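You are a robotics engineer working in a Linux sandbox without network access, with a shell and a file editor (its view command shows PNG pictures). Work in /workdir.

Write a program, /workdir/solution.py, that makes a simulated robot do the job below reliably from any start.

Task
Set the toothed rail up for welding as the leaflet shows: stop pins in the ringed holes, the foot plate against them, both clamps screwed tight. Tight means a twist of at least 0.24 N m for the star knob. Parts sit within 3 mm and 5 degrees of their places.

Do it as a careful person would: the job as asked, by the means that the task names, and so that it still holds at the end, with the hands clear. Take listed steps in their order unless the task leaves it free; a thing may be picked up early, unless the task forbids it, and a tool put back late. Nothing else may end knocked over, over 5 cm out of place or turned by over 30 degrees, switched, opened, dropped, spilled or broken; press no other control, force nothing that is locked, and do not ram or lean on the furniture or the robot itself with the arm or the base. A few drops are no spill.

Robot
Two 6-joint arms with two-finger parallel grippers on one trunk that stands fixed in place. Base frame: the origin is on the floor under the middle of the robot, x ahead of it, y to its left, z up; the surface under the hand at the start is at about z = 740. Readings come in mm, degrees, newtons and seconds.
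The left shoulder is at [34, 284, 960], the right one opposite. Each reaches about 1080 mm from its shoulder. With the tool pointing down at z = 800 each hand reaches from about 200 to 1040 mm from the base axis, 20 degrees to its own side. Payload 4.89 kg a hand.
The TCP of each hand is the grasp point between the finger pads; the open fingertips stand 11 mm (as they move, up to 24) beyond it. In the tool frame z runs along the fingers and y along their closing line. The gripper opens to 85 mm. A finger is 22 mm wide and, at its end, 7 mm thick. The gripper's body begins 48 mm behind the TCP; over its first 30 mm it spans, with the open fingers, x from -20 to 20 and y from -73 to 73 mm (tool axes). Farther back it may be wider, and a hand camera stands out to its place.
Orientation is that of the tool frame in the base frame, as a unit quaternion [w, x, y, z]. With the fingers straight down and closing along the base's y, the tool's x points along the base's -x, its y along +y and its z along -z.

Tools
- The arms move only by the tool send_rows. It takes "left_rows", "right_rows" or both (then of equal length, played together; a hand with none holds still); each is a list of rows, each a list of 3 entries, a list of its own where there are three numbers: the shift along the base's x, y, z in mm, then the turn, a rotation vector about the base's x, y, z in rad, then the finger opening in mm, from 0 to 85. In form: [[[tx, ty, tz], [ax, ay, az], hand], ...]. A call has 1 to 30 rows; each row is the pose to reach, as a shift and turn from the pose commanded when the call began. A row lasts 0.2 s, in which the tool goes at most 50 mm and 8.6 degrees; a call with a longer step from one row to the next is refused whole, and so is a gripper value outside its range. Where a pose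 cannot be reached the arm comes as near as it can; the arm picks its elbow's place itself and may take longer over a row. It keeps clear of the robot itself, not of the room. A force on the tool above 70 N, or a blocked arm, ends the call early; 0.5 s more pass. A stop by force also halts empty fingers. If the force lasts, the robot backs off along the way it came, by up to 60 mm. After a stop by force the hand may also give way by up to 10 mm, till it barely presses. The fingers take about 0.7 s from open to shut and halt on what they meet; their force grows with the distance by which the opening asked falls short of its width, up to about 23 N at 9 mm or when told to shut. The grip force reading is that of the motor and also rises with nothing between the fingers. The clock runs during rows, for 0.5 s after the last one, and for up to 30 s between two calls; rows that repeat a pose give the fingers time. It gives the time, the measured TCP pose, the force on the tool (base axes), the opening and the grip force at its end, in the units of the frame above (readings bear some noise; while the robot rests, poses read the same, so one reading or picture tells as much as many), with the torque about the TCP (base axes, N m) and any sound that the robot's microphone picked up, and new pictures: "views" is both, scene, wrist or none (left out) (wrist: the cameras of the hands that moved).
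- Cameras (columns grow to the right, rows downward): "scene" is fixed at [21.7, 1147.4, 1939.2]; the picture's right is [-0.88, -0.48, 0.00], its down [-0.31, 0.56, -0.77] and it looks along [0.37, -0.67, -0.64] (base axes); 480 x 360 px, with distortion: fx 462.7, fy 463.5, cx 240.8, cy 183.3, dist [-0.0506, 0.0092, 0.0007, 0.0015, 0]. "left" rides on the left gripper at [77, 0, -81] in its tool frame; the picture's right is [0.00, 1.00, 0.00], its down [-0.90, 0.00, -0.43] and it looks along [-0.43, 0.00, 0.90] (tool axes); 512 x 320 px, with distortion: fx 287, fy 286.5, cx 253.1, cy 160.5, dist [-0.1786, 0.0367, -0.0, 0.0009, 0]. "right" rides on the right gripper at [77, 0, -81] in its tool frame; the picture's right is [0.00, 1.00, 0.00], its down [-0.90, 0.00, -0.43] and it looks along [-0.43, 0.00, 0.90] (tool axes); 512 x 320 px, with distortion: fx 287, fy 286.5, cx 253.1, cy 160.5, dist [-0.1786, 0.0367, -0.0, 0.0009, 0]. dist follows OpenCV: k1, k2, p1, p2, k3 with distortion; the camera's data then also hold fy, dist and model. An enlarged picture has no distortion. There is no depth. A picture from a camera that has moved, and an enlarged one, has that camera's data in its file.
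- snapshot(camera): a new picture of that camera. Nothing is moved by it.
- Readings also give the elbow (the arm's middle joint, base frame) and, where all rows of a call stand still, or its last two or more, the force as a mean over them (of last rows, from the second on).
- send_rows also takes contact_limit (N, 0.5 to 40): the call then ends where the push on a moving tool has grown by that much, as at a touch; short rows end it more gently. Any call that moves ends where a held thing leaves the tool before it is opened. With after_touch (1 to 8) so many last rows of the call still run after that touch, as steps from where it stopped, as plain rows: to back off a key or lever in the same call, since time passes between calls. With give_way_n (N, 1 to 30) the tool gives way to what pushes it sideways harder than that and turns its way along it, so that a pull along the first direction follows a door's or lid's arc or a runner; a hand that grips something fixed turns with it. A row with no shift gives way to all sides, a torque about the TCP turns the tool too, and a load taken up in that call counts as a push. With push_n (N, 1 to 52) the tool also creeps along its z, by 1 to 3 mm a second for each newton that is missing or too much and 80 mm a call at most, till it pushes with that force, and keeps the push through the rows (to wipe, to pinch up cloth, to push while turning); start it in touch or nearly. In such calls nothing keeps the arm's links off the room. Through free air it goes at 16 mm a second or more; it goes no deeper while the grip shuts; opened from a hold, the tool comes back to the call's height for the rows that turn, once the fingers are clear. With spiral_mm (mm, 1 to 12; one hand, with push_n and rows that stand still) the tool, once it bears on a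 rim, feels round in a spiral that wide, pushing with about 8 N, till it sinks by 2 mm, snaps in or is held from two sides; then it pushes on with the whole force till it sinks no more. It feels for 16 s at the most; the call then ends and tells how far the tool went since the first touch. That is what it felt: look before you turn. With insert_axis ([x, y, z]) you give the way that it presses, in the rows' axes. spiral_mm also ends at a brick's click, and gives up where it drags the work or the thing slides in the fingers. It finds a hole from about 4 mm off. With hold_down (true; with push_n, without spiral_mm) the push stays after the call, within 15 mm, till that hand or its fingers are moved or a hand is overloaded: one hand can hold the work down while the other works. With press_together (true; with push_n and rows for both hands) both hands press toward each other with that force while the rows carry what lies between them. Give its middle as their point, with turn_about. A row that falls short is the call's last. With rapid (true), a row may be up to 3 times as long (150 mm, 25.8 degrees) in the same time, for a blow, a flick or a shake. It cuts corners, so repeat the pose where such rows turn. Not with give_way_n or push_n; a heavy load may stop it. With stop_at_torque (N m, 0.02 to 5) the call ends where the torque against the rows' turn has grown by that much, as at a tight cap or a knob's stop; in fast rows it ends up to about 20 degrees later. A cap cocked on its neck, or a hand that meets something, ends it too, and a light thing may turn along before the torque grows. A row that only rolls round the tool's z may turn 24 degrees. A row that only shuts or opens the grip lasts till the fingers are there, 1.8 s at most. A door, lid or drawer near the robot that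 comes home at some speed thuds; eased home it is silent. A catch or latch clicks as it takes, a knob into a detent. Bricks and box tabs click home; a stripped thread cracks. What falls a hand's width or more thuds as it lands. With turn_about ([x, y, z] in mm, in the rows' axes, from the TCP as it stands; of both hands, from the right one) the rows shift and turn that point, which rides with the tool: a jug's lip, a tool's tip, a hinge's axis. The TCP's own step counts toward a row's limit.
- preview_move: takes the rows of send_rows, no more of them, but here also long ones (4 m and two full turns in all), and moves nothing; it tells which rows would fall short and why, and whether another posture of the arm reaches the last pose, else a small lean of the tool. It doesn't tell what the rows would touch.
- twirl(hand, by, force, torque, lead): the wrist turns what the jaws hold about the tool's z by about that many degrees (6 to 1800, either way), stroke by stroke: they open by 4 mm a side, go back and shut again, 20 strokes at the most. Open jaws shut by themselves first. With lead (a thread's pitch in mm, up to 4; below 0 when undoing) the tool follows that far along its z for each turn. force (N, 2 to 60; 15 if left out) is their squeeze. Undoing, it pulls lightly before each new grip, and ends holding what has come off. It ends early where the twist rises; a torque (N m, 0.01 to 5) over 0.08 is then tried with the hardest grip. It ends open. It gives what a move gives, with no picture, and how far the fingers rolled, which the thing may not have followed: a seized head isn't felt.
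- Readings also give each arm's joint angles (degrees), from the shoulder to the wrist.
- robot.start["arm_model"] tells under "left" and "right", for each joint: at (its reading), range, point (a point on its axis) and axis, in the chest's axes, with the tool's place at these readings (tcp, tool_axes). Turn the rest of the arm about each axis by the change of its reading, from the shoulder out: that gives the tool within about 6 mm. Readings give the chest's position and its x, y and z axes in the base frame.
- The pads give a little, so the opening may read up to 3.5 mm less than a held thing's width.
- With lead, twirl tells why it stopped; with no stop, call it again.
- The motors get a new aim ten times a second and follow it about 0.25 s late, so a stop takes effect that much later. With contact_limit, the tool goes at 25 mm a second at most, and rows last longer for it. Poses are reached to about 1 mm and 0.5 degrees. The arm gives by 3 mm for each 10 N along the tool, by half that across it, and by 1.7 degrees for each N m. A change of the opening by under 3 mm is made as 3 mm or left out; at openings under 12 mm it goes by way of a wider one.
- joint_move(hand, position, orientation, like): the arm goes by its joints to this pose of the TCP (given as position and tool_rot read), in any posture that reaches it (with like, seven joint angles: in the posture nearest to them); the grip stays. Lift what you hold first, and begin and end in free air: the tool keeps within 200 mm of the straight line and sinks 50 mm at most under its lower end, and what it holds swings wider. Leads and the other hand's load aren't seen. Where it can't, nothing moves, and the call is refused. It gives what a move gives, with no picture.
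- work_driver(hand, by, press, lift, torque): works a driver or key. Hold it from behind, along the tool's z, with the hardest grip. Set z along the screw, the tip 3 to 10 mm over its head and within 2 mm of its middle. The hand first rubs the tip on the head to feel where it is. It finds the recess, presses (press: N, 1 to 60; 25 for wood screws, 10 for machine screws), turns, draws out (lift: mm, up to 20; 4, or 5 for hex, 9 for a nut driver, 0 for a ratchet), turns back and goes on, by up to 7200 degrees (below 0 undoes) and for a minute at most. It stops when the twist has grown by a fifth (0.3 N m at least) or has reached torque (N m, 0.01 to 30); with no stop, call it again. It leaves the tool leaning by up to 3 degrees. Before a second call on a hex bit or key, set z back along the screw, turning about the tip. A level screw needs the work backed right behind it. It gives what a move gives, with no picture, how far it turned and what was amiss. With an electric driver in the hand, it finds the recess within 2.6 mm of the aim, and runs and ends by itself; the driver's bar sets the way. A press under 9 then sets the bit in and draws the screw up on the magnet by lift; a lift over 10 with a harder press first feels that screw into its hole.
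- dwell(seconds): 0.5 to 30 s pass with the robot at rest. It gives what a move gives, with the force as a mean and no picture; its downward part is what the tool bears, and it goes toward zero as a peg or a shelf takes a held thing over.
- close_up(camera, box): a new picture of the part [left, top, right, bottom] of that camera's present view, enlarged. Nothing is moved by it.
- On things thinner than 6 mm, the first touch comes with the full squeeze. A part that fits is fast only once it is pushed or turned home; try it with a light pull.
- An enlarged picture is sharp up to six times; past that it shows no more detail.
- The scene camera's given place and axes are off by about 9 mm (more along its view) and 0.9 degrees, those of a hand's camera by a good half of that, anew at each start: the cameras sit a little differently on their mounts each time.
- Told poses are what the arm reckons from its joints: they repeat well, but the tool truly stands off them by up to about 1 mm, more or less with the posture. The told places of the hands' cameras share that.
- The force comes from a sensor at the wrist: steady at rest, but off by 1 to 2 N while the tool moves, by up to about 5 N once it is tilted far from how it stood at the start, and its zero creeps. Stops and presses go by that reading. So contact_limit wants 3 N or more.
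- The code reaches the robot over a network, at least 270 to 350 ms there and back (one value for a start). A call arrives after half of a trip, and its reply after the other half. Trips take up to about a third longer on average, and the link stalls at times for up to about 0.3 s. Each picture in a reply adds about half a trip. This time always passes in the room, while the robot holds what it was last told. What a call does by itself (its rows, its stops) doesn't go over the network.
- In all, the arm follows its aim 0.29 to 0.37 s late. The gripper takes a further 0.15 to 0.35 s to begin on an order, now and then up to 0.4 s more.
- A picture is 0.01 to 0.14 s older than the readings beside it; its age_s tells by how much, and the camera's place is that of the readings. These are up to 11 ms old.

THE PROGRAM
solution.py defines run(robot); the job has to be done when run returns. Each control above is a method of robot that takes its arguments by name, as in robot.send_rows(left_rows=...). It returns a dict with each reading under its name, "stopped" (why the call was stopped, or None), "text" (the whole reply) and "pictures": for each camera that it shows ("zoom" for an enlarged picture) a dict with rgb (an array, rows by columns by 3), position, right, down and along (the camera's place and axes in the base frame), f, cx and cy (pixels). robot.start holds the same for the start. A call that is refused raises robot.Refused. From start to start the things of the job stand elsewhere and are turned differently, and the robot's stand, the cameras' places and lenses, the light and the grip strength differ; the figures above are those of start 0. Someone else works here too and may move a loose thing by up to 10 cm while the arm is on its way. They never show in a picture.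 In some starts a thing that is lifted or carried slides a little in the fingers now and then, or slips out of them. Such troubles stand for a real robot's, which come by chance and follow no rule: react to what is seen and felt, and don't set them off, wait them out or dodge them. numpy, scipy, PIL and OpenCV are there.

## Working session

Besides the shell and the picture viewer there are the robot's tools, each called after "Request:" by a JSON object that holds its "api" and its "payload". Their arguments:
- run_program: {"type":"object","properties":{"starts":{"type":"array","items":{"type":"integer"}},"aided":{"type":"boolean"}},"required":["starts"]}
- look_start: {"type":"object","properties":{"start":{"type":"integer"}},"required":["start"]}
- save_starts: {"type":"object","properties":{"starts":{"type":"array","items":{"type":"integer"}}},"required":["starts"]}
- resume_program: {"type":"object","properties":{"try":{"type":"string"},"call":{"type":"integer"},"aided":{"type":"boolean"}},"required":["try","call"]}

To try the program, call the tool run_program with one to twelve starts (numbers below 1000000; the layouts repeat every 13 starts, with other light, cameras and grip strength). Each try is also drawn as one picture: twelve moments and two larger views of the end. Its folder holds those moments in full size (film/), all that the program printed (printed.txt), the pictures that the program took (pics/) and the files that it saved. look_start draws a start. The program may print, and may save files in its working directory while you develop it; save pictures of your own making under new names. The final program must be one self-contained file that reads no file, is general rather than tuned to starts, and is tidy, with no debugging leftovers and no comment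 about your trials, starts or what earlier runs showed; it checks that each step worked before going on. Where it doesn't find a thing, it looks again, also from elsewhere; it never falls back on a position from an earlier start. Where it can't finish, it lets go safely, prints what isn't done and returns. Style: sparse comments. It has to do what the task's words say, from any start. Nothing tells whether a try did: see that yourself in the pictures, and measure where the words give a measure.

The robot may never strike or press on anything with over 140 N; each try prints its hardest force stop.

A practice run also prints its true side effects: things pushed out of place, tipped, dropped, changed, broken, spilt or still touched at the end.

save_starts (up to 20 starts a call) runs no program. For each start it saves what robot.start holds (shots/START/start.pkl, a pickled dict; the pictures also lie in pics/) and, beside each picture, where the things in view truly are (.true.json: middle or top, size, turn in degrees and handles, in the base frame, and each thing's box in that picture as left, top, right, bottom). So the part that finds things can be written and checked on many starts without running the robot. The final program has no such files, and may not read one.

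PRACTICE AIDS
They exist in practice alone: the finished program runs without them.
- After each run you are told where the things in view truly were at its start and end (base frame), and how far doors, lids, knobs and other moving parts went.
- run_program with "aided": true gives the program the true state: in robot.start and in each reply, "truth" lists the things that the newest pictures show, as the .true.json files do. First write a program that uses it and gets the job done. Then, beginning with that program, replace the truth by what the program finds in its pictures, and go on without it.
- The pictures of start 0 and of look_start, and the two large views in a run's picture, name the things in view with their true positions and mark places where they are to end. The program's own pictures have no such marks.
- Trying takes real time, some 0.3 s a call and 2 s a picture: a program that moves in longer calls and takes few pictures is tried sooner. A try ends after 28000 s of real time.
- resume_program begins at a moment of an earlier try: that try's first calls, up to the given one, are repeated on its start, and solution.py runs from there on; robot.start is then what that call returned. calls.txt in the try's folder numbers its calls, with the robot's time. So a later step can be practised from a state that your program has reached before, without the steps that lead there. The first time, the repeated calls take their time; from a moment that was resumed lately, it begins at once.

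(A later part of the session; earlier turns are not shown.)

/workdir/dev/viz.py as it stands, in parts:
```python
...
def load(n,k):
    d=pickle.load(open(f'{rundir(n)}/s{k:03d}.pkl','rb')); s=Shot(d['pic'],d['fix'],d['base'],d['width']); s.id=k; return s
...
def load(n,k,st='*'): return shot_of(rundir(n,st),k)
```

View /tmp/a.png

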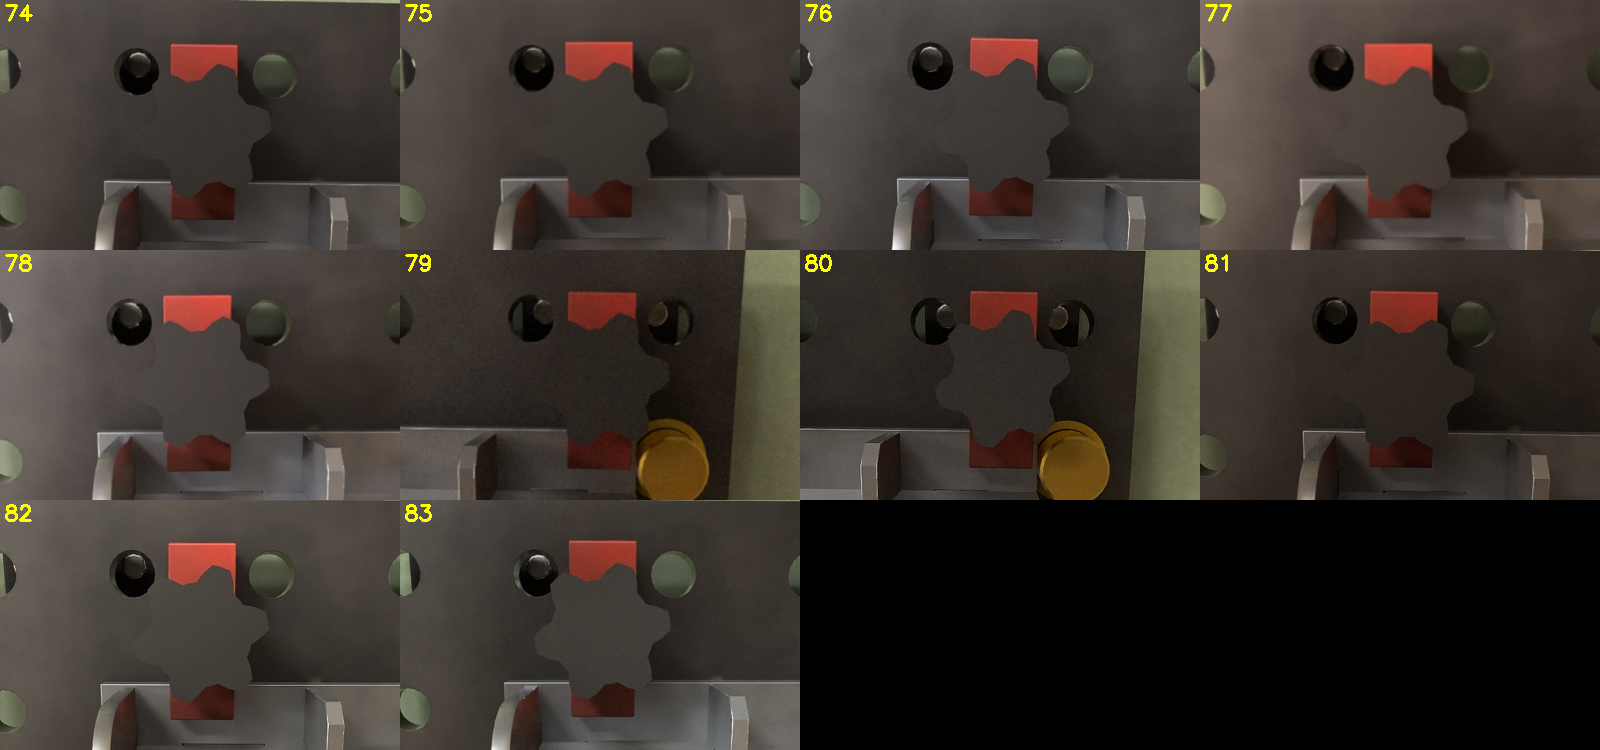

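Request:
{"api": "run_program", "payload": {"starts": [100,101,102,103,104,105,106,107,108,109,110,111]}}

```text
start 100: the program ran to its end; ended at 1568 s after 820 calls; force stops 0; side effects: none; picture: runs/032_start100/film.png
truly, at the start (base frame, mm): stop pin middle [642.0, -268.0, 752.0], turned -90.0 degrees; stop pin middle [793.0, -326.0, 759.0], turned -149.0 degrees; stop pin middle [847.0, -400.0, 759.0], turned -111.0 degrees; slotted foot plate middle [571.0, 201.0, 756.0], turned -76.0 degrees; toothed plate middle [753.0, 270.0, 776.0], turned -70.0 degrees; notched rib middle [666.0, 324.0, 767.0], turned -70.0 degrees; notched rib middle [693.0, 246.0, 767.0], turned -70.0 degrees; round-topped end plate middle [721.0, 169.0, 781.0], turned -70.0 degrees; strap clamp middle [551.0, -260.0, 747.0], turned -30.0 degrees; strap clamp middle [575.0, -405.0, 747.0], turned 72.0 degrees; star knob middle [561.0, -565.0, 752.0], turned 137.0 degrees; star knob middle [477.0, -379.0, 752.0], turned -9.0 degrees; plate rest middle [571.0, 204.0, 746.0], turned -76.0 degrees; plate holder middle [723.0, 257.0, 751.0], turned -70.0 degrees; batten middle [640.0, -335.0, 744.0], turned -90.0 degrees; pin block middle [712.0, -341.0, 751.0], turned -91.0 degrees
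truly, at the end (base frame, mm): stop pin middle [668.0, -105.0, 782.0], turned -95.0 degrees; stop pin middle [618.0, 45.0, 782.0], turned -146.0 degrees; stop pin middle [668.0, -5.0, 782.0], turned -111.0 degrees; slotted foot plate middle [631.0, -66.0, 781.0], turned -90.0 degrees; toothed plate middle [632.0, -60.0, 808.0], turned -90.0 degrees; notched rib middle [632.0, -89.0, 806.0], turned -180.0 degrees; notched rib middle [632.0, -19.0, 806.0], turned -180.0 degrees; round-topped end plate middle [632.0, -156.0, 813.0], turned -180.0 degrees; strap clamp middle [588.0, 20.0, 787.0], turned -90.0 degrees; strap clamp middle [589.0, -130.0, 787.0], turned -90.0 degrees; star knob middle [588.0, -130.0, 809.0], turned 128.0 degrees; star knob middle [588.0, 20.0, 809.0], turned -48.0 degrees; batten middle [640.0, -335.0, 744.0], turned -90.0 degrees; pin block middle [712.0, -341.0, 751.0], turned -91.0 degrees; plate rest middle [571.0, 204.0, 746.0], turned -76.0 degrees; plate holder middle [723.0, 257.0, 751.0], turned -70.0 degrees
star knob 1: it has been moved; trying again.

start 101: the program ran to its end; ended at 1405 s after 772 calls; force stops 0; side effects: none; picture: runs/032_start101/film.png
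truly, at the start (base frame, mm): stop pin middle [606.0, -247.0, 759.0], turned 8.0 degrees; stop pin middle [802.0, -372.0, 752.0], turned -112.0 degrees; stop pin middle [584.0, -569.0, 759.0], turned 51.0 degrees; slotted foot plate middle [517.0, 244.0, 756.0], turned -99.0 degrees; toothed plate middle [727.0, 184.0, 776.0], turned -100.0 degrees; notched rib middle [678.0, 274.0, 767.0], turned -100.0 degrees; notched rib middle [664.0, 194.0, 767.0], turned -100.0 degrees; round-topped end plate middle [650.0, 113.0, 781.0], turned -100.0 degrees; strap clamp middle [493.0, -316.0, 747.0], turned -26.0 degrees; strap clamp middle [552.0, -357.0, 747.0], turned 0.0 degrees; star knob middle [493.0, -403.0, 752.0], turned 149.0 degrees; star knob middle [485.0, -476.0, 752.0], turned 69.0 degrees; batten middle [590.0, -335.0, 744.0], turned -90.0 degrees; plate holder middle [696.0, 188.0, 751.0], turned -100.0 degrees; plate rest middle [518.0, 246.0, 746.0], turned -99.0 degrees; pin block middle [729.0, -345.0, 751.0], turned -108.0 degrees
truly, at the end (base frame, mm): stop pin middle [568.0, 45.0, 782.0], turned -79.0 degrees; stop pin middle [618.0, -5.0, 782.0], turned 139.0 degrees; stop pin middle [618.0, -105.0, 782.0], turned 53.0 degrees; slotted foot plate middle [581.0, -66.0, 781.0], turned -90.0 degrees; toothed plate middle [582.0, -60.0, 808.0], turned -90.0 degrees; notched rib middle [582.0, -89.0, 806.0], turned 0.0 degrees; notched rib middle [582.0, -19.0, 806.0], turned 0.0 degrees; round-topped end plate middle [582.0, -156.0, 813.0], turned 0.0 degrees; strap clamp middle [539.0, 20.0, 787.0], turned -90.0 degrees; strap clamp middle [539.0, -131.0, 787.0], turned -90.0 degrees; star knob middle [538.0, 20.0, 809.0], turned 126.0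 degrees; star knob middle [538.0, -130.0, 809.0], turned 67.0 degrees; batten middle [590.0, -335.0, 744.0], turned -90.0 degrees; plate rest middle [518.0, 246.0, 746.0], turned -99.0 degrees; pin block middle [729.0, -345.0, 751.0], turned -108.0 degrees

start 102: the program ran to its end; ended at 1373 s after 758 calls; force stops 0; side effects: none; picture: runs/032_start102/film.png
truly, at the start (base frame, mm): stop pin middle [772.0, -136.0, 759.0], turned -27.0 degrees; stop pin middle [598.0, -372.0, 759.0], turned 48.0 degrees; stop pin middle [718.0, -502.0, 759.0], turned -31.0 degrees; slotted foot plate middle [506.0, 185.0, 756.0], turned -88.0 degrees; toothed plate middle [746.0, 297.0, 776.0], turned -91.0 degrees; notched rib middle [683.0, 378.0, 767.0], turned -91.0 degrees; notched rib middle [682.0, 296.0, 767.0], turned -91.0 degrees; round-topped end plate middle [680.0, 214.0, 781.0], turned -91.0 degrees; strap clamp middle [576.0, -235.0, 747.0], turned -104.0 degrees; strap clamp middle [518.0, -364.0, 747.0], turned 70.0 degrees; star knob middle [828.0, -376.0, 752.0], turned -65.0 degrees; star knob middle [680.0, -428.0, 752.0], turned 101.0 degrees; plate holder middle [714.0, 296.0, 751.0], turned -91.0 degrees; plate rest middle [506.0, 187.0, 746.0], turned -88.0 degrees; batten middle [640.0, -285.0, 744.0], turned -90.0 degrees; pin block middle [738.0, -320.0, 751.0], turned -90.0 degrees
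truly, at the end (base frame, mm): stop pin middle [618.0, 96.0, 782.0], turned -27.0 degrees; stop pin middle [668.0, 45.0, 782.0], turned 50.0 degrees; stop pin middle [668.0, -55.0, 782.0], turned -31.0 degrees; slotted foot plate middle [631.0, -16.0, 781.0], turned -90.0 degrees; toothed plate middle [632.0, -10.0, 808.0], turned -90.0 degrees; notched rib middle [632.0, -40.0, 806.0], turned 0.0 degrees; notched rib middle [632.0, 30.0, 806.0], turned 0.0 degrees; round-topped end plate middle [632.0, -107.0, 813.0], turned 0.0 degrees; strap clamp middle [590.0, 71.0, 787.0], turned -90.0 degrees; strap clamp middle [589.0, -80.0, 787.0], turned -90.0 degrees; star knob middle [588.0, -80.0, 809.0], turned -111.0 degrees; star knob middle [588.0, 70.0, 809.0], turned 67.0 degrees; batten middle [640.0, -285.0, 744.0], turned -90.0 degrees; plate rest middle [506.0, 187.0, 746.0], turned -88.0 degrees; plate holder middle [714.0, 296.0, 751.0], turned -91.0 degrees; pin block middle [738.0, -320.0, 751.0], turned -90.0 degrees

start 103: the program ran to its end; ended at 1537 s after 849 calls; force stops 0; side effects: none; picture: runs/032_start103/film.png
truly, at the start (base frame, mm): stop pin middle [880.0, -214.0, 759.0], turned 107.0 degrees; stop pin middle [887.0, -373.0, 759.0], turned -41.0 degrees; stop pin middle [755.0, -491.0, 759.0], turned -124.0 degrees; slotted foot plate middle [614.0, 218.0, 756.0], turned -72.0 degrees; toothed plate middle [792.0, 207.0, 776.0], turned -93.0 degrees; notched rib middle [732.0, 291.0, 767.0], turned -93.0 degrees; notched rib middle [728.0, 209.0, 767.0], turned -93.0 degrees; round-topped end plate middle [724.0, 127.0, 781.0], turned -93.0 degrees; strap clamp middle [689.0, -294.0, 747.0],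 turned -10.0 degrees; strap clamp middle [618.0, -351.0, 747.0], turned -156.0 degrees; star knob middle [567.0, -146.0, 752.0], turned -113.0 degrees; star knob middle [545.0, -341.0, 752.0], turned -20.0 degrees; plate rest middle [613.0, 220.0, 746.0], turned -72.0 degrees; batten middle [740.0, -335.0, 744.0], turned -90.0 degrees; pin block middle [838.0, -370.0, 751.0], turned -90.0 degrees; plate holder middle [760.0, 207.0, 751.0], turned -93.0 degrees
truly, at the end (base frame, mm): stop pin middle [718.0, 45.0, 782.0], turned -101.0 degrees; stop pin middle [768.0, -5.0, 782.0], turned -38.0 degrees; stop pin middle [768.0, -105.0, 782.0], turned -124.0 degrees; slotted foot plate middle [731.0, -66.0, 781.0], turned -90.0 degrees; toothed plate middle [731.0, -60.0, 808.0], turned -90.0 degrees; notched rib middle [731.0, -89.0, 806.0], turned -180.0 degrees; notched rib middle [731.0, -19.0, 806.0], turned -180.0 degrees; round-topped end plate middle [731.0, -156.0, 813.0], turned -180.0 degrees; strap clamp middle [690.0, 20.0, 787.0], turned -90.0 degrees; strap clamp middle [689.0, -131.0, 787.0], turned -90.0 degrees; star knob middle [688.0, 20.0, 809.0], turned -116.0 degrees; star knob middle [688.0, -130.0, 809.0], turned -55.0 degrees; plate rest middle [613.0, 220.0, 746.0], turned -72.0 degrees; batten middle [740.0, -335.0, 744.0], turned -90.0 degrees
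stop pin 1: it slipped out of the fingers; trying again.
stop pin 2: it has been moved; trying again.
clamp 2: it slipped out of the fingers; trying again.

start 104: the program ran to its end; ended at 1489 s after 833 calls; force stops 0; side effects: none; picture: runs/032_start104/film.png
truly, at the start (base frame, mm): stop pin middle [904.0, -169.0, 752.0], turned -58.0 degrees; stop pin middle [877.0, -308.0, 752.0], turned -109.0 degrees; stop pin middle [988.0, -354.0, 759.0], turned -92.0 degrees; slotted foot plate middle [631.0, 235.0, 756.0], turned -84.0 degrees; toothed plate middle [778.0, 235.0, 776.0], turned -95.0 degrees; notched rib middle [721.0, 320.0, 767.0], turned -95.0 degrees; notched rib middle [714.0, 239.0, 767.0], turned -95.0 degrees; round-topped end plate middle [707.0, 157.0, 781.0], turned -95.0 degrees; strap clamp middle [590.0, -102.0, 747.0], turned -83.0 degrees; strap clamp middle [686.0, -359.0, 750.0], turned -92.0 degrees; star knob middle [579.0, -204.0, 752.0], turned 53.0 degrees; star knob middle [654.0, -305.0, 752.0], turned -37.0 degrees; plate holder middle [746.0, 236.0, 751.0], turned -95.0 degrees; plate rest middle [631.0, 238.0, 746.0], turned -84.0 degrees; batten middle [708.0, -330.0, 744.0], turned -92.0 degrees; pin block middle [814.0, -266.0, 751.0], turned -111.0 degrees
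truly, at the end (base frame, mm): stop pin middle [768.0, -55.0, 782.0], turned 124.0 degrees; stop pin middle [768.0, 45.0, 782.0], turned 16.0 degrees; stop pin middle [718.0, 95.0, 782.0], turned -87.0 degrees; slotted foot plate middle [732.0, -17.0, 781.0], turned -90.0 degrees; toothed plate middle [731.0, -10.0, 808.0], turned -90.0 degrees; notched rib middle [732.0, -39.0, 806.0], turned -179.0 degrees; notched rib middle [731.0, 31.0, 806.0], turned -179.0 degrees; round-topped end plate middle [732.0, -106.0, 813.0], turned -180.0 degrees; strap clamp middle [689.0, 70.0, 787.0], turned -90.0 degrees; strap clamp middle [689.0, -80.0, 787.0], turned -90.0 degrees; star knob middle [688.0, 70.0, 809.0], turned 6.0 degrees; star knob middle [688.0, -80.0, 809.0], turned -52.0 degrees; batten middle [708.0, -330.0, 744.0], turned -92.0 degrees; plate rest middle [631.0, 238.0, 746.0], turned -84.0 degrees
stop pin 1: it slipped out of the fingers; trying again.

start 105: the program ran to its end; ended at 1365 s after 759 calls; force stops 0; side effects: none; picture: runs/032_start105/film.png
truly, at the start (base frame, mm): stop pin middle [760.0, -160.0, 759.0], turned 12.0 degrees; stop pin middle [795.0, -245.0, 759.0], turned 11.0 degrees; stop pin middle [505.0, -311.0, 759.0], turned -101.0 degrees; slotted foot plate middle [483.0, 370.0, 756.0], turned -101.0 degrees; toothed plate middle [680.0, 350.0, 776.0], turned -68.0 degrees; notched rib middle [591.0, 400.0, 767.0], turned -68.0 degrees; notched rib middle [621.0, 324.0, 767.0], turned -68.0 degrees; round-topped end plate middle [652.0, 248.0, 781.0], turned -68.0 degrees; strap clamp middle [615.0, -188.0, 750.0], turned -96.0 degrees; strap clamp middle [509.0, -192.0, 747.0],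 turned -179.0 degrees; star knob middle [420.0, -233.0, 752.0], turned 131.0 degrees; star knob middle [600.0, -343.0, 752.0], turned 130.0 degrees; plate holder middle [651.0, 336.0, 751.0], turned -68.0 degrees; plate rest middle [483.0, 372.0, 746.0], turned -101.0 degrees; batten middle [632.0, -220.0, 744.0], turned -96.0 degrees; pin block middle [688.0, -270.0, 751.0], turned -90.0 degrees
truly, at the end (base frame, mm): stop pin middle [568.0, 145.0, 782.0], turned 14.0 degrees; stop pin middle [618.0, 95.0, 782.0], turned 11.0 degrees; stop pin middle [618.0, -5.0, 782.0], turned -101.0 degrees; slotted foot plate middle [582.0, 33.0, 781.0], turned -90.0 degrees; toothed plate middle [581.0, 40.0, 808.0], turned -90.0 degrees; notched rib middle [582.0, 11.0, 806.0], turned 180.0 degrees; notched rib middle [581.0, 81.0, 806.0], turned 180.0 degrees; round-topped end plate middle [582.0, -56.0, 813.0], turned 180.0 degrees; strap clamp middle [539.0, -30.0, 787.0], turned -90.0 degrees; strap clamp middle [539.0, 120.0, 787.0], turned -90.0 degrees; star knob middle [538.0, 120.0, 809.0], turned 131.0 degrees; star knob middle [538.0, -30.0, 809.0], turned 131.0 degrees; plate rest middle [483.0, 372.0, 746.0], turned -101.0 degrees; plate holder middle [651.0, 336.0, 751.0], turned -68.0 degrees; pin block middle [688.0, -270.0, 751.0], turned -90.0 degrees; batten middle [632.0, -220.0, 744.0], turned -96.0 degrees

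start 106: the program ran to its end; ended at 1463 s after 784 calls; force stops 0; side effects: none; picture: runs/032_start106/film.png
truly, at the start (base frame, mm): stop pin middle [735.0, -172.0, 759.0], turned 45.0 degrees; stop pin middle [895.0, -279.0, 759.0], turned -129.0 degrees; stop pin middle [663.0, -385.0, 759.0], turned -77.0 degrees; slotted foot plate middle [540.0, 311.0, 756.0], turned -101.0 degrees; toothed plate middle [740.0, 377.0, 776.0], turned -84.0 degrees; notched rib middle [667.0, 450.0, 767.0], turned -84.0 degrees; notched rib middle [676.0, 368.0, 767.0], turned -84.0 degrees; round-topped end plate middle [685.0, 287.0, 781.0], turned -84.0 degrees; strap clamp middle [590.0, -164.0, 747.0], turned 17.0 degrees; strap clamp middle [557.0, -260.0, 747.0], turned 109.0 degrees; star knob middle [953.0, -332.0, 752.0], turned 153.0 degrees; star knob middle [588.0, -394.0, 752.0], turned 1.0 degrees; plate rest middle [540.0, 313.0, 746.0], turned -101.0 degrees; batten middle [690.0, -235.0, 744.0], turned -90.0 degrees; pin block middle [788.0, -270.0, 751.0], turned -90.0 degrees; plate holder middle [708.0, 372.0, 751.0], turned -84.0 degrees
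truly, at the end (base frame, mm): stop pin middle [668.0, 145.0, 782.0], turned 93.0 degrees; stop pin middle [718.0, 95.0, 782.0], turned -127.0 degrees; stop pin middle [718.0, -5.0, 782.0], turned -70.0 degrees; slotted foot plate middle [681.0, 33.0, 781.0], turned -90.0 degrees; toothed plate middle [681.0, 40.0, 808.0], turned -91.0 degrees; notched rib middle [681.0, 10.0, 806.0], turned -1.0 degrees; notched rib middle [682.0, 80.0, 806.0], turned -1.0 degrees; round-topped end plate middle [681.0, -57.0, 813.0], turned -1.0 degrees; strap clamp middle [638.0, 120.0, 787.0], turned -90.0 degrees; strap clamp middle [639.0, -31.0, 787.0], turned -90.0 degrees; star knob middle [638.0, -30.0, 809.0], turned 124.0 degrees; star knob middle [638.0, 120.0, 809.0], turned 10.0 degrees; plate rest middle [540.0, 313.0, 746.0], turned -101.0 degrees; plate holder middle [708.0, 372.0, 751.0], turned -84.0 degrees; batten middle [690.0, -235.0, 744.0], turned -90.0 degrees
stop pin 3: it has been moved; trying again.

start 107: the program ran to its end; ended at 1481 s after 777 calls; force stops 0; side effects: none; picture: runs/032_start107/film.png
truly, at the start (base frame, mm): stop pin middle [672.0, -362.0, 759.0], turned 145.0 degrees; stop pin middle [851.0, -374.0, 759.0], turned -15.0 degrees; stop pin middle [710.0, -573.0, 759.0], turned 59.0 degrees; slotted foot plate middle [486.0, 188.0, 756.0], turned -77.0 degrees; toothed plate middle [707.0, 265.0, 776.0], turned -101.0 degrees; notched rib middle [660.0, 356.0, 767.0], turned -101.0 degrees; notched rib middle [644.0, 276.0, 767.0], turned -101.0 degrees; round-topped end plate middle [629.0, 195.0, 781.0], turned -101.0 degrees; strap clamp middle [572.0, -282.0, 750.0], turned -106.0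 degrees; strap clamp middle [556.0, -340.0, 750.0], turned -106.0 degrees; star knob middle [499.0, -404.0, 752.0], turned -21.0 degrees; star knob middle [497.0, -206.0, 752.0], turned 160.0 degrees; batten middle [584.0, -317.0, 744.0], turned -106.0 degrees; plate rest middle [486.0, 190.0, 746.0], turned -77.0 degrees; pin block middle [738.0, -370.0, 751.0], turned -90.0 degrees; plate holder middle [676.0, 270.0, 751.0], turned -101.0 degrees
truly, at the end (base frame, mm): stop pin middle [668.0, -5.0, 782.0], turned -15.0 degrees; stop pin middle [668.0, -105.0, 782.0], turned 58.0 degrees; slotted foot plate middle [632.0, -67.0, 781.0], turned -90.0 degrees; toothed plate middle [632.0, -60.0, 808.0], turned -90.0 degrees; notched rib middle [632.0, -89.0, 806.0], turned -180.0 degrees; notched rib middle [632.0, -19.0, 806.0], turned -180.0 degrees; round-topped end plate middle [632.0, -156.0, 813.0], turned -180.0 degrees; strap clamp middle [588.0, 20.0, 787.0], turned -90.0 degrees; strap clamp middle [589.0, -130.0, 787.0], turned -90.0 degrees; star knob middle [588.0, -130.0, 809.0], turned -58.0 degrees; star knob middle [588.0, 20.0, 809.0], turned 127.0 degrees; batten middle [584.0, -317.0, 744.0], turned -106.0 degrees; plate rest middle [486.0, 190.0, 746.0], turned -77.0 degrees; pin block middle [738.0, -370.0, 751.0], turned -90.0 degrees; plate holder middle [676.0, 270.0, 751.0], turned -101.0 degrees
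clamp 2: the fingers did not get hold of it; trying again.

start 108: the program ran to its end; ended at 1463 s after 786 calls; force stops 0; side effects: none; picture: runs/032_start108/film.png
truly, at the start (base frame, mm): stop pin middle [745.0, -188.0, 759.0], turned 61.0 degrees; stop pin middle [737.0, -252.0, 759.0], turned 137.0 degrees; stop pin middle [584.0, -458.0, 759.0], turned 86.0 degrees; slotted foot plate middle [464.0, 259.0, 756.0], turned -93.0 degrees; toothed plate middle [662.0, 204.0, 776.0], turned -115.0 degrees; notched rib middle [638.0, 304.0, 767.0], turned -115.0 degrees; notched rib middle [604.0, 229.0, 767.0], turned -115.0 degrees; round-topped end plate middle [569.0, 155.0, 781.0], turned -115.0 degrees; strap clamp middle [586.0, -262.0, 747.0], turned -121.0 degrees; strap clamp middle [571.0, -398.0, 750.0], turned -92.0 degrees; star knob middle [499.0, -295.0, 752.0], turned 92.0 degrees; star knob middle [756.0, -403.0, 752.0], turned -8.0 degrees; plate holder middle [633.0, 216.0, 751.0], turned -115.0 degrees; batten middle [593.0, -369.0, 744.0], turned -92.0 degrees; pin block middle [688.0, -370.0, 751.0], turned -90.0 degrees; plate rest middle [465.0, 261.0, 746.0], turned -93.0 degrees
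truly, at the end (base frame, mm): stop pin middle [568.0, 45.0, 782.0], turned 64.0 degrees; stop pin middle [618.0, -5.0, 782.0], turned 137.0 degrees; stop pin middle [618.0, -105.0, 782.0], turned 86.0 degrees; slotted foot plate middle [581.0, -67.0, 781.0], turned -90.0 degrees; toothed plate middle [581.0, -60.0, 808.0], turned -90.0 degrees; notched rib middle [581.0, -89.0, 806.0], turned -180.0 degrees; notched rib middle [581.0, -20.0, 806.0], turned -179.0 degrees; round-topped end plate middle [581.0, -156.0, 813.0], turned -180.0 degrees; strap clamp middle [539.0, 20.0, 787.0], turned -90.0 degrees; strap clamp middle [538.0, -130.0, 787.0], turned -90.0 degrees; star knob middle [538.0, 20.0, 809.0], turned 74.0 degrees; star knob middle [538.0, -130.0, 809.0], turned -48.0 degrees; batten middle [595.0, -369.0, 744.0], turned -91.0 degrees; plate rest middle [465.0, 261.0, 746.0], turned -93.0 degrees; pin block middle [688.0, -370.0, 751.0], turned -90.0 degrees; plate holder middle [633.0, 216.0, 751.0], turned -115.0 degrees
clamp 2: it slipped out of the fingers; trying again.

start 109: the program ran to its end; ended at 1425 s after 791 calls; force stops 0; side effects: none; picture: runs/032_start109/film.png
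truly, at the start (base frame, mm): stop pin middle [890.0, -62.0, 759.0], turned 108.0 degrees; stop pin middle [996.0, -117.0, 759.0], turned -94.0 degrees; stop pin middle [682.0, -307.0, 759.0], turned 62.0 degrees; slotted foot plate middle [617.0, 324.0, 756.0], turned -98.0 degrees; toothed plate middle [840.0, 350.0, 776.0], turned -62.0 degrees; notched rib middle [747.0, 392.0, 767.0], turned -62.0 degrees; notched rib middle [784.0, 319.0, 767.0], turned -62.0 degrees; round-topped end plate middle [822.0, 246.0, 781.0], turned -62.0 degrees; strap clamp middle [734.0, -112.0, 750.0], turned -103.0 degrees; strap clamp middle [721.0, -170.0, 750.0], turned -103.0 degrees; star knob middle [870.0, -363.0, 752.0], turned 49.0 degrees; star knob middle [671.0, -221.0, 752.0], turned 93.0 degrees; plate rest middle [617.0, 326.0, 746.0], turned -98.0 degrees; plate holder middle [813.0, 334.0, 751.0], turned -62.0 degrees; batten middle [748.0, -146.0, 744.0], turned -103.0 degrees; pin block middle [838.0, -220.0, 751.0], turned -90.0 degrees
truly, at the end (base frame, mm): stop pin middle [718.0, 195.0, 782.0], turned 112.0 degrees; stop pin middle [768.0, 145.0, 782.0], turned -101.0 degrees; stop pin middle [768.0, 45.0, 782.0], turned 64.0 degrees; slotted foot plate middle [731.0, 83.0, 781.0], turned -90.0 degrees; toothed plate middle [731.0, 90.0, 808.0], turned -90.0 degrees; notched rib middle [731.0, 60.0, 806.0], turned -180.0 degrees; notched rib middle [730.0, 130.0, 806.0], turned -180.0 degrees; round-topped end plate middle [732.0, -6.0, 813.0], turned -179.0 degrees; strap clamp middle [688.0, 170.0, 787.0], turned -90.0 degrees; strap clamp middle [689.0, 20.0, 787.0], turned -90.0 degrees; star knob middle [688.0, 20.0, 809.0], turned 9.0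 degrees; star knob middle [688.0, 170.0, 809.0], turned 68.0 degrees; plate rest middle [617.0, 326.0, 746.0], turned -98.0 degrees
stop pin 2: it has been moved; trying again.

start 110: the program ran to its end; ended at 1412 s after 759 calls; force stops 0; side effects: none; picture: runs/032_start110/film.png
truly, at the start (base frame, mm): stop pin middle [668.0, -197.0, 759.0], turned 102.0 degrees; stop pin middle [742.0, -231.0, 759.0], turned -15.0 degrees; stop pin middle [754.0, -359.0, 759.0], turned 75.0 degrees; slotted foot plate middle [504.0, 185.0, 756.0], turned -126.0 degrees; toothed plate middle [695.0, 246.0, 776.0], turned -89.0 degrees; notched rib middle [630.0, 326.0, 767.0], turned -89.0 degrees; notched rib middle [631.0, 244.0, 767.0], turned -89.0 degrees; round-topped end plate middle [631.0, 162.0, 781.0], turned -89.0 degrees; strap clamp middle [425.0, -288.0, 747.0], turned 30.0 degrees; strap clamp middle [573.0, -332.0, 750.0], turned -56.0 degrees; star knob middle [547.0, -405.0, 752.0], turned 140.0 degrees; star knob middle [617.0, -429.0, 752.0], turned -158.0 degrees; batten middle [574.0, -295.0, 744.0], turned -56.0 degrees; plate rest middle [506.0, 187.0, 746.0], turned -126.0 degrees; plate holder middle [663.0, 245.0, 751.0], turned -89.0 degrees; pin block middle [688.0, -320.0, 751.0], turned -90.0 degrees
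truly, at the end (base frame, mm): stop pin middle [568.0, 95.0, 782.0], turned -165.0 degrees; stop pin middle [618.0, 45.0, 782.0], turned -15.0 degrees; stop pin middle [618.0, -55.0, 782.0], turned 77.0 degrees; slotted foot plate middle [581.0, -16.0, 781.0], turned -90.0 degrees; toothed plate middle [581.0, -10.0, 808.0], turned -90.0 degrees; notched rib middle [582.0, -39.0, 806.0], turned -179.0 degrees; notched rib middle [581.0, 31.0, 806.0], turned -180.0 degrees; round-topped end plate middle [582.0, -106.0, 813.0], turned -180.0 degrees; strap clamp middle [538.0, 71.0, 787.0], turned -90.0 degrees; strap clamp middle [539.0, -79.0, 787.0], turned -90.0 degrees; star knob middle [538.0, 70.0, 809.0], turned 133.0 degrees; star knob middle [538.0, -80.0, 809.0], turned -173.0 degrees; batten middle [574.0, -295.0, 744.0], turned -56.0 degrees; pin block middle [688.0, -320.0, 751.0], turned -90.0 degrees; plate rest middle [506.0, 187.0, 746.0], turned -126.0 degrees; plate holder middle [663.0, 245.0, 751.0], turned -89.0 degrees

start 111: the program ran to its end; ended at 1491 s after 811 calls; force stops 0; side effects: none; picture: runs/032_start111/film.png
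truly, at the start (base frame, mm): stop pin middle [619.0, -308.0, 759.0], turned -153.0 degrees; stop pin middle [609.0, -469.0, 759.0], turned -54.0 degrees; stop pin middle [578.0, -535.0, 759.0], turned -41.0 degrees; slotted foot plate middle [510.0, 206.0, 756.0], turned -83.0 degrees; toothed plate middle [679.0, 176.0, 776.0], turned -94.0 degrees; notched rib middle [620.0, 261.0, 767.0], turned -94.0 degrees; notched rib middle [615.0, 179.0, 767.0], turned -94.0 degrees; round-topped end plate middle [610.0, 97.0, 781.0], turned -94.0 degrees; strap clamp middle [440.0, -218.0, 747.0], turned -175.0 degrees; strap clamp middle [554.0, -404.0, 750.0], turned -82.0 degrees; star knob middle [823.0, -366.0, 752.0], turned -143.0 degrees; star knob middle [447.0, -28.0, 752.0], turned 30.0 degrees; plate holder middle [647.0, 177.0, 751.0], turned -94.0 degrees; plate rest middle [509.0, 208.0, 746.0], turned -83.0 degrees; batten middle [571.0, -372.0, 744.0], turned -82.0 degrees; pin block middle [688.0, -370.0, 751.0], turned -90.0 degrees
truly, at the end (base frame, mm): stop pin middle [568.0, 45.0, 782.0], turned -146.0 degrees; stop pin middle [618.0, -5.0, 782.0], turned -54.0 degrees; stop pin middle [618.0, -105.0, 782.0], turned -86.0 degrees; slotted foot plate middle [581.0, -66.0, 781.0], turned -90.0 degrees; toothed plate middle [581.0, -60.0, 808.0], turned -90.0 degrees; notched rib middle [582.0, -89.0, 806.0], turned -180.0 degrees; notched rib middle [581.0, -19.0, 806.0], turned -180.0 degrees; round-topped end plate middle [582.0, -156.0, 813.0], turned -180.0 degrees; strap clamp middle [539.0, 20.0, 787.0], turned -90.0 degrees; strap clamp middle [539.0, -130.0, 787.0], turned -90.0 degrees; star knob middle [538.0, -130.0, 809.0],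 turned 179.0 degrees; star knob middle [538.0, 20.0, 809.0], turned 12.0 degrees; batten middle [571.0, -371.0, 744.0], turned -82.0 degrees; pin block middle [688.0, -370.0, 751.0], turned -90.0 degrees; plate rest middle [509.0, 208.0, 746.0], turned -83.0 degrees; plate holder middle [647.0, 177.0, 751.0], turned -94.0 degrees
stop pin 3: it slipped out of the fingers; trying again.
```

```bash
cd /workdir/runs; python3 - <<'E'
import glob,cv2,numpy as np,json
ims=[]
for s in range(100,112):
    f=sorted(glob.glob(f'032_start{s}/pics/*.png'),key=lambda p:int(p.split('/')[-1].split('_')[0]))[-9:]
    wide=min((-9,-6,-3),key=lambda k:json.load(open(f[k][:-4]+'.json'))['f'])
    im=cv2.resize(cv2.imread(f[wide]),(480,300),interpolation=cv2.INTER_AREA)
    cv2.putText(im,str(s),(4,20),0,0.7,(0,255,255),2); ims.append(im)
cv2.imwrite('/tmp/a.png',np.vstack([np.hstack(ims[k:k+3]) for k in range(0,12,3)]))
E
cmp /workdir/solution.py 032_start100/solution.py && cmp /workdir/solution.py 030_start74/solution.py && echo same; grep -c "open(\|print(" /workdir/solution.py; grep -n "open(\|print(" /workdir/solution.py; for d in 03[012]_*; do [ -s $d/printed.txt ] && echo "$d: $(cat $d/printed.txt | tr '\n' ' ')"; done
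```

```text
same
2
1966:                print(f'{name}: {trouble}; trying again.')
1968:        print(f'Stopped: {trouble}. Not done: {", ".join(undone())}.')
030_start78: rib 2: it slipped out of the fingers; trying again. 
030_start80: stop pin 1: it has been moved; trying again. 
030_start82: stop pin 3: it has been moved; trying again. clamp 1: it slipped out of the fingers; trying again. 
030_start83: foot plate: it slipped out of the fingers; trying again. 
031_start1087: clamp 2: the fingers did not get hold of it; trying again. 
031_start3089: stop pin 2: it slipped out of the fingers; trying again. 
031_start85: foot plate: it slipped out of the fingers; trying again. 
031_start86: stop pin 2: it has been moved; trying again. rib 2: it has been moved; trying again. 
032_start100: star knob 1: it has been moved; trying again. 
032_start103: stop pin 1: it slipped out of the fingers; trying again. stop pin 2: it has been moved; trying again. clamp 2: it slipped out of the fingers; trying again. 
032_start104: stop pin 1: it slipped out of the fingers; trying again. 
032_start106: stop pin 3: it has been moved; trying again. 
032_start107: clamp 2: the fingers did not get hold of it; trying again. 
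032_start108: clamp 2: it slipped out of the fingers; trying again. 
032_start109: stop pin 2: it has been moved; trying again. 
032_start111: stop pin 3: it slipped out of the fingers; trying again. 
```

View /tmp/a.png

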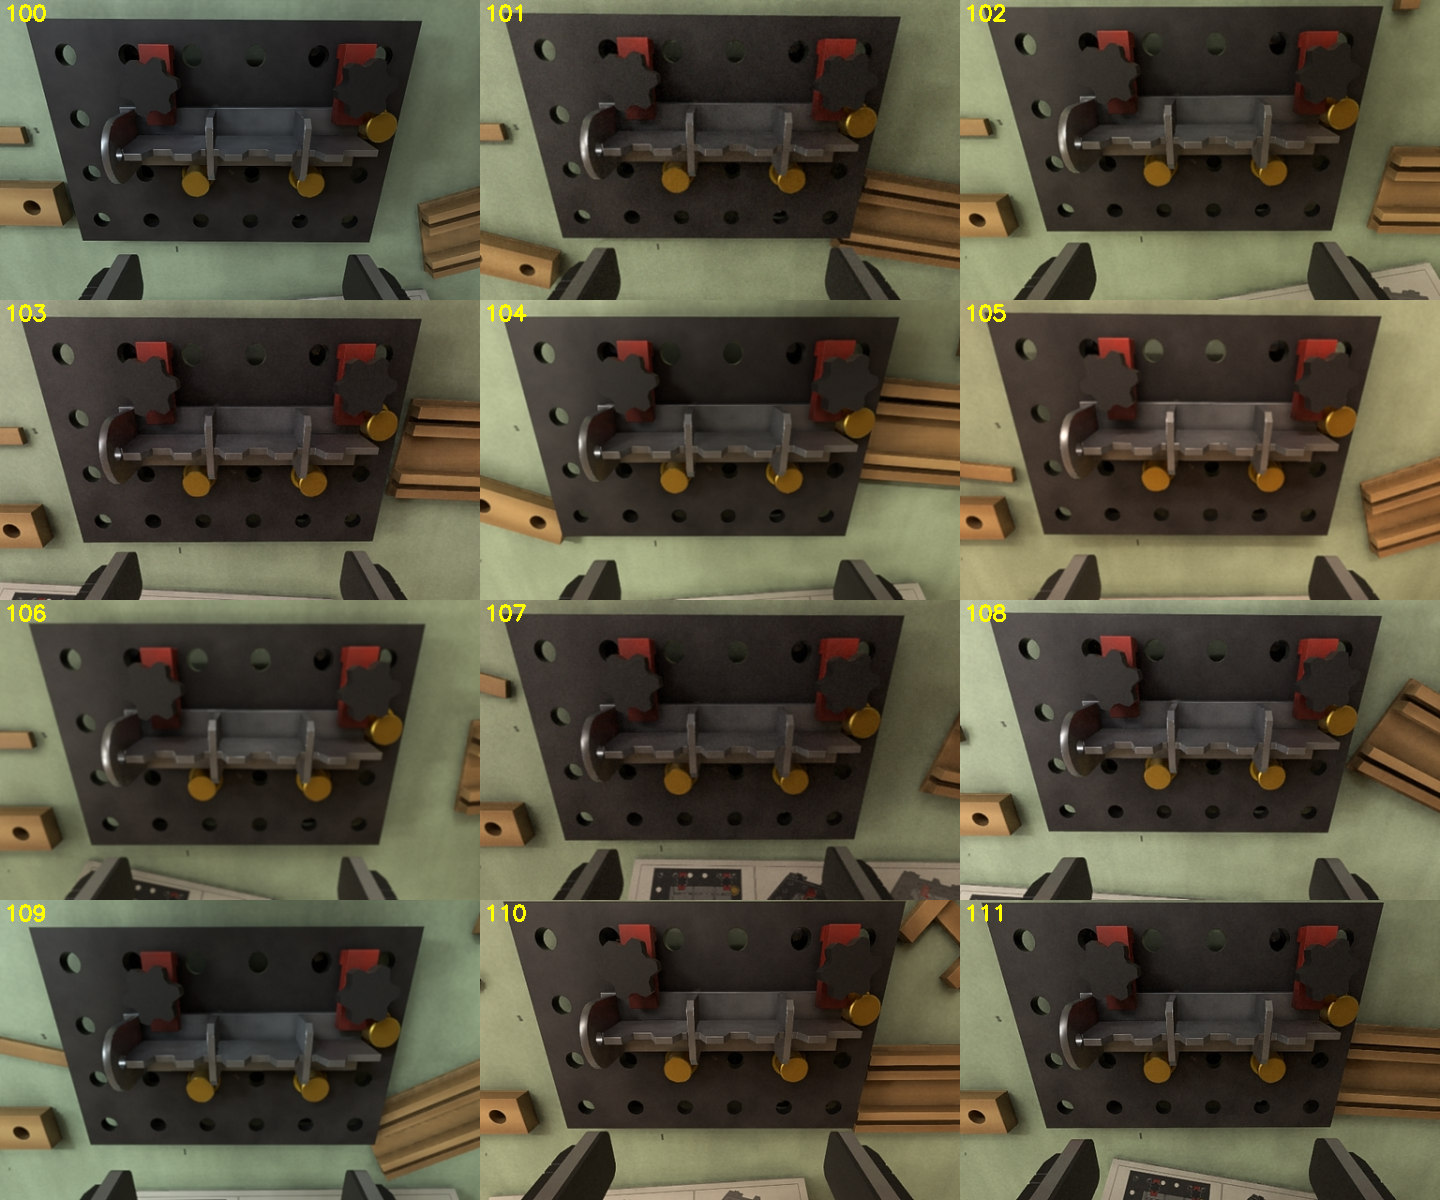

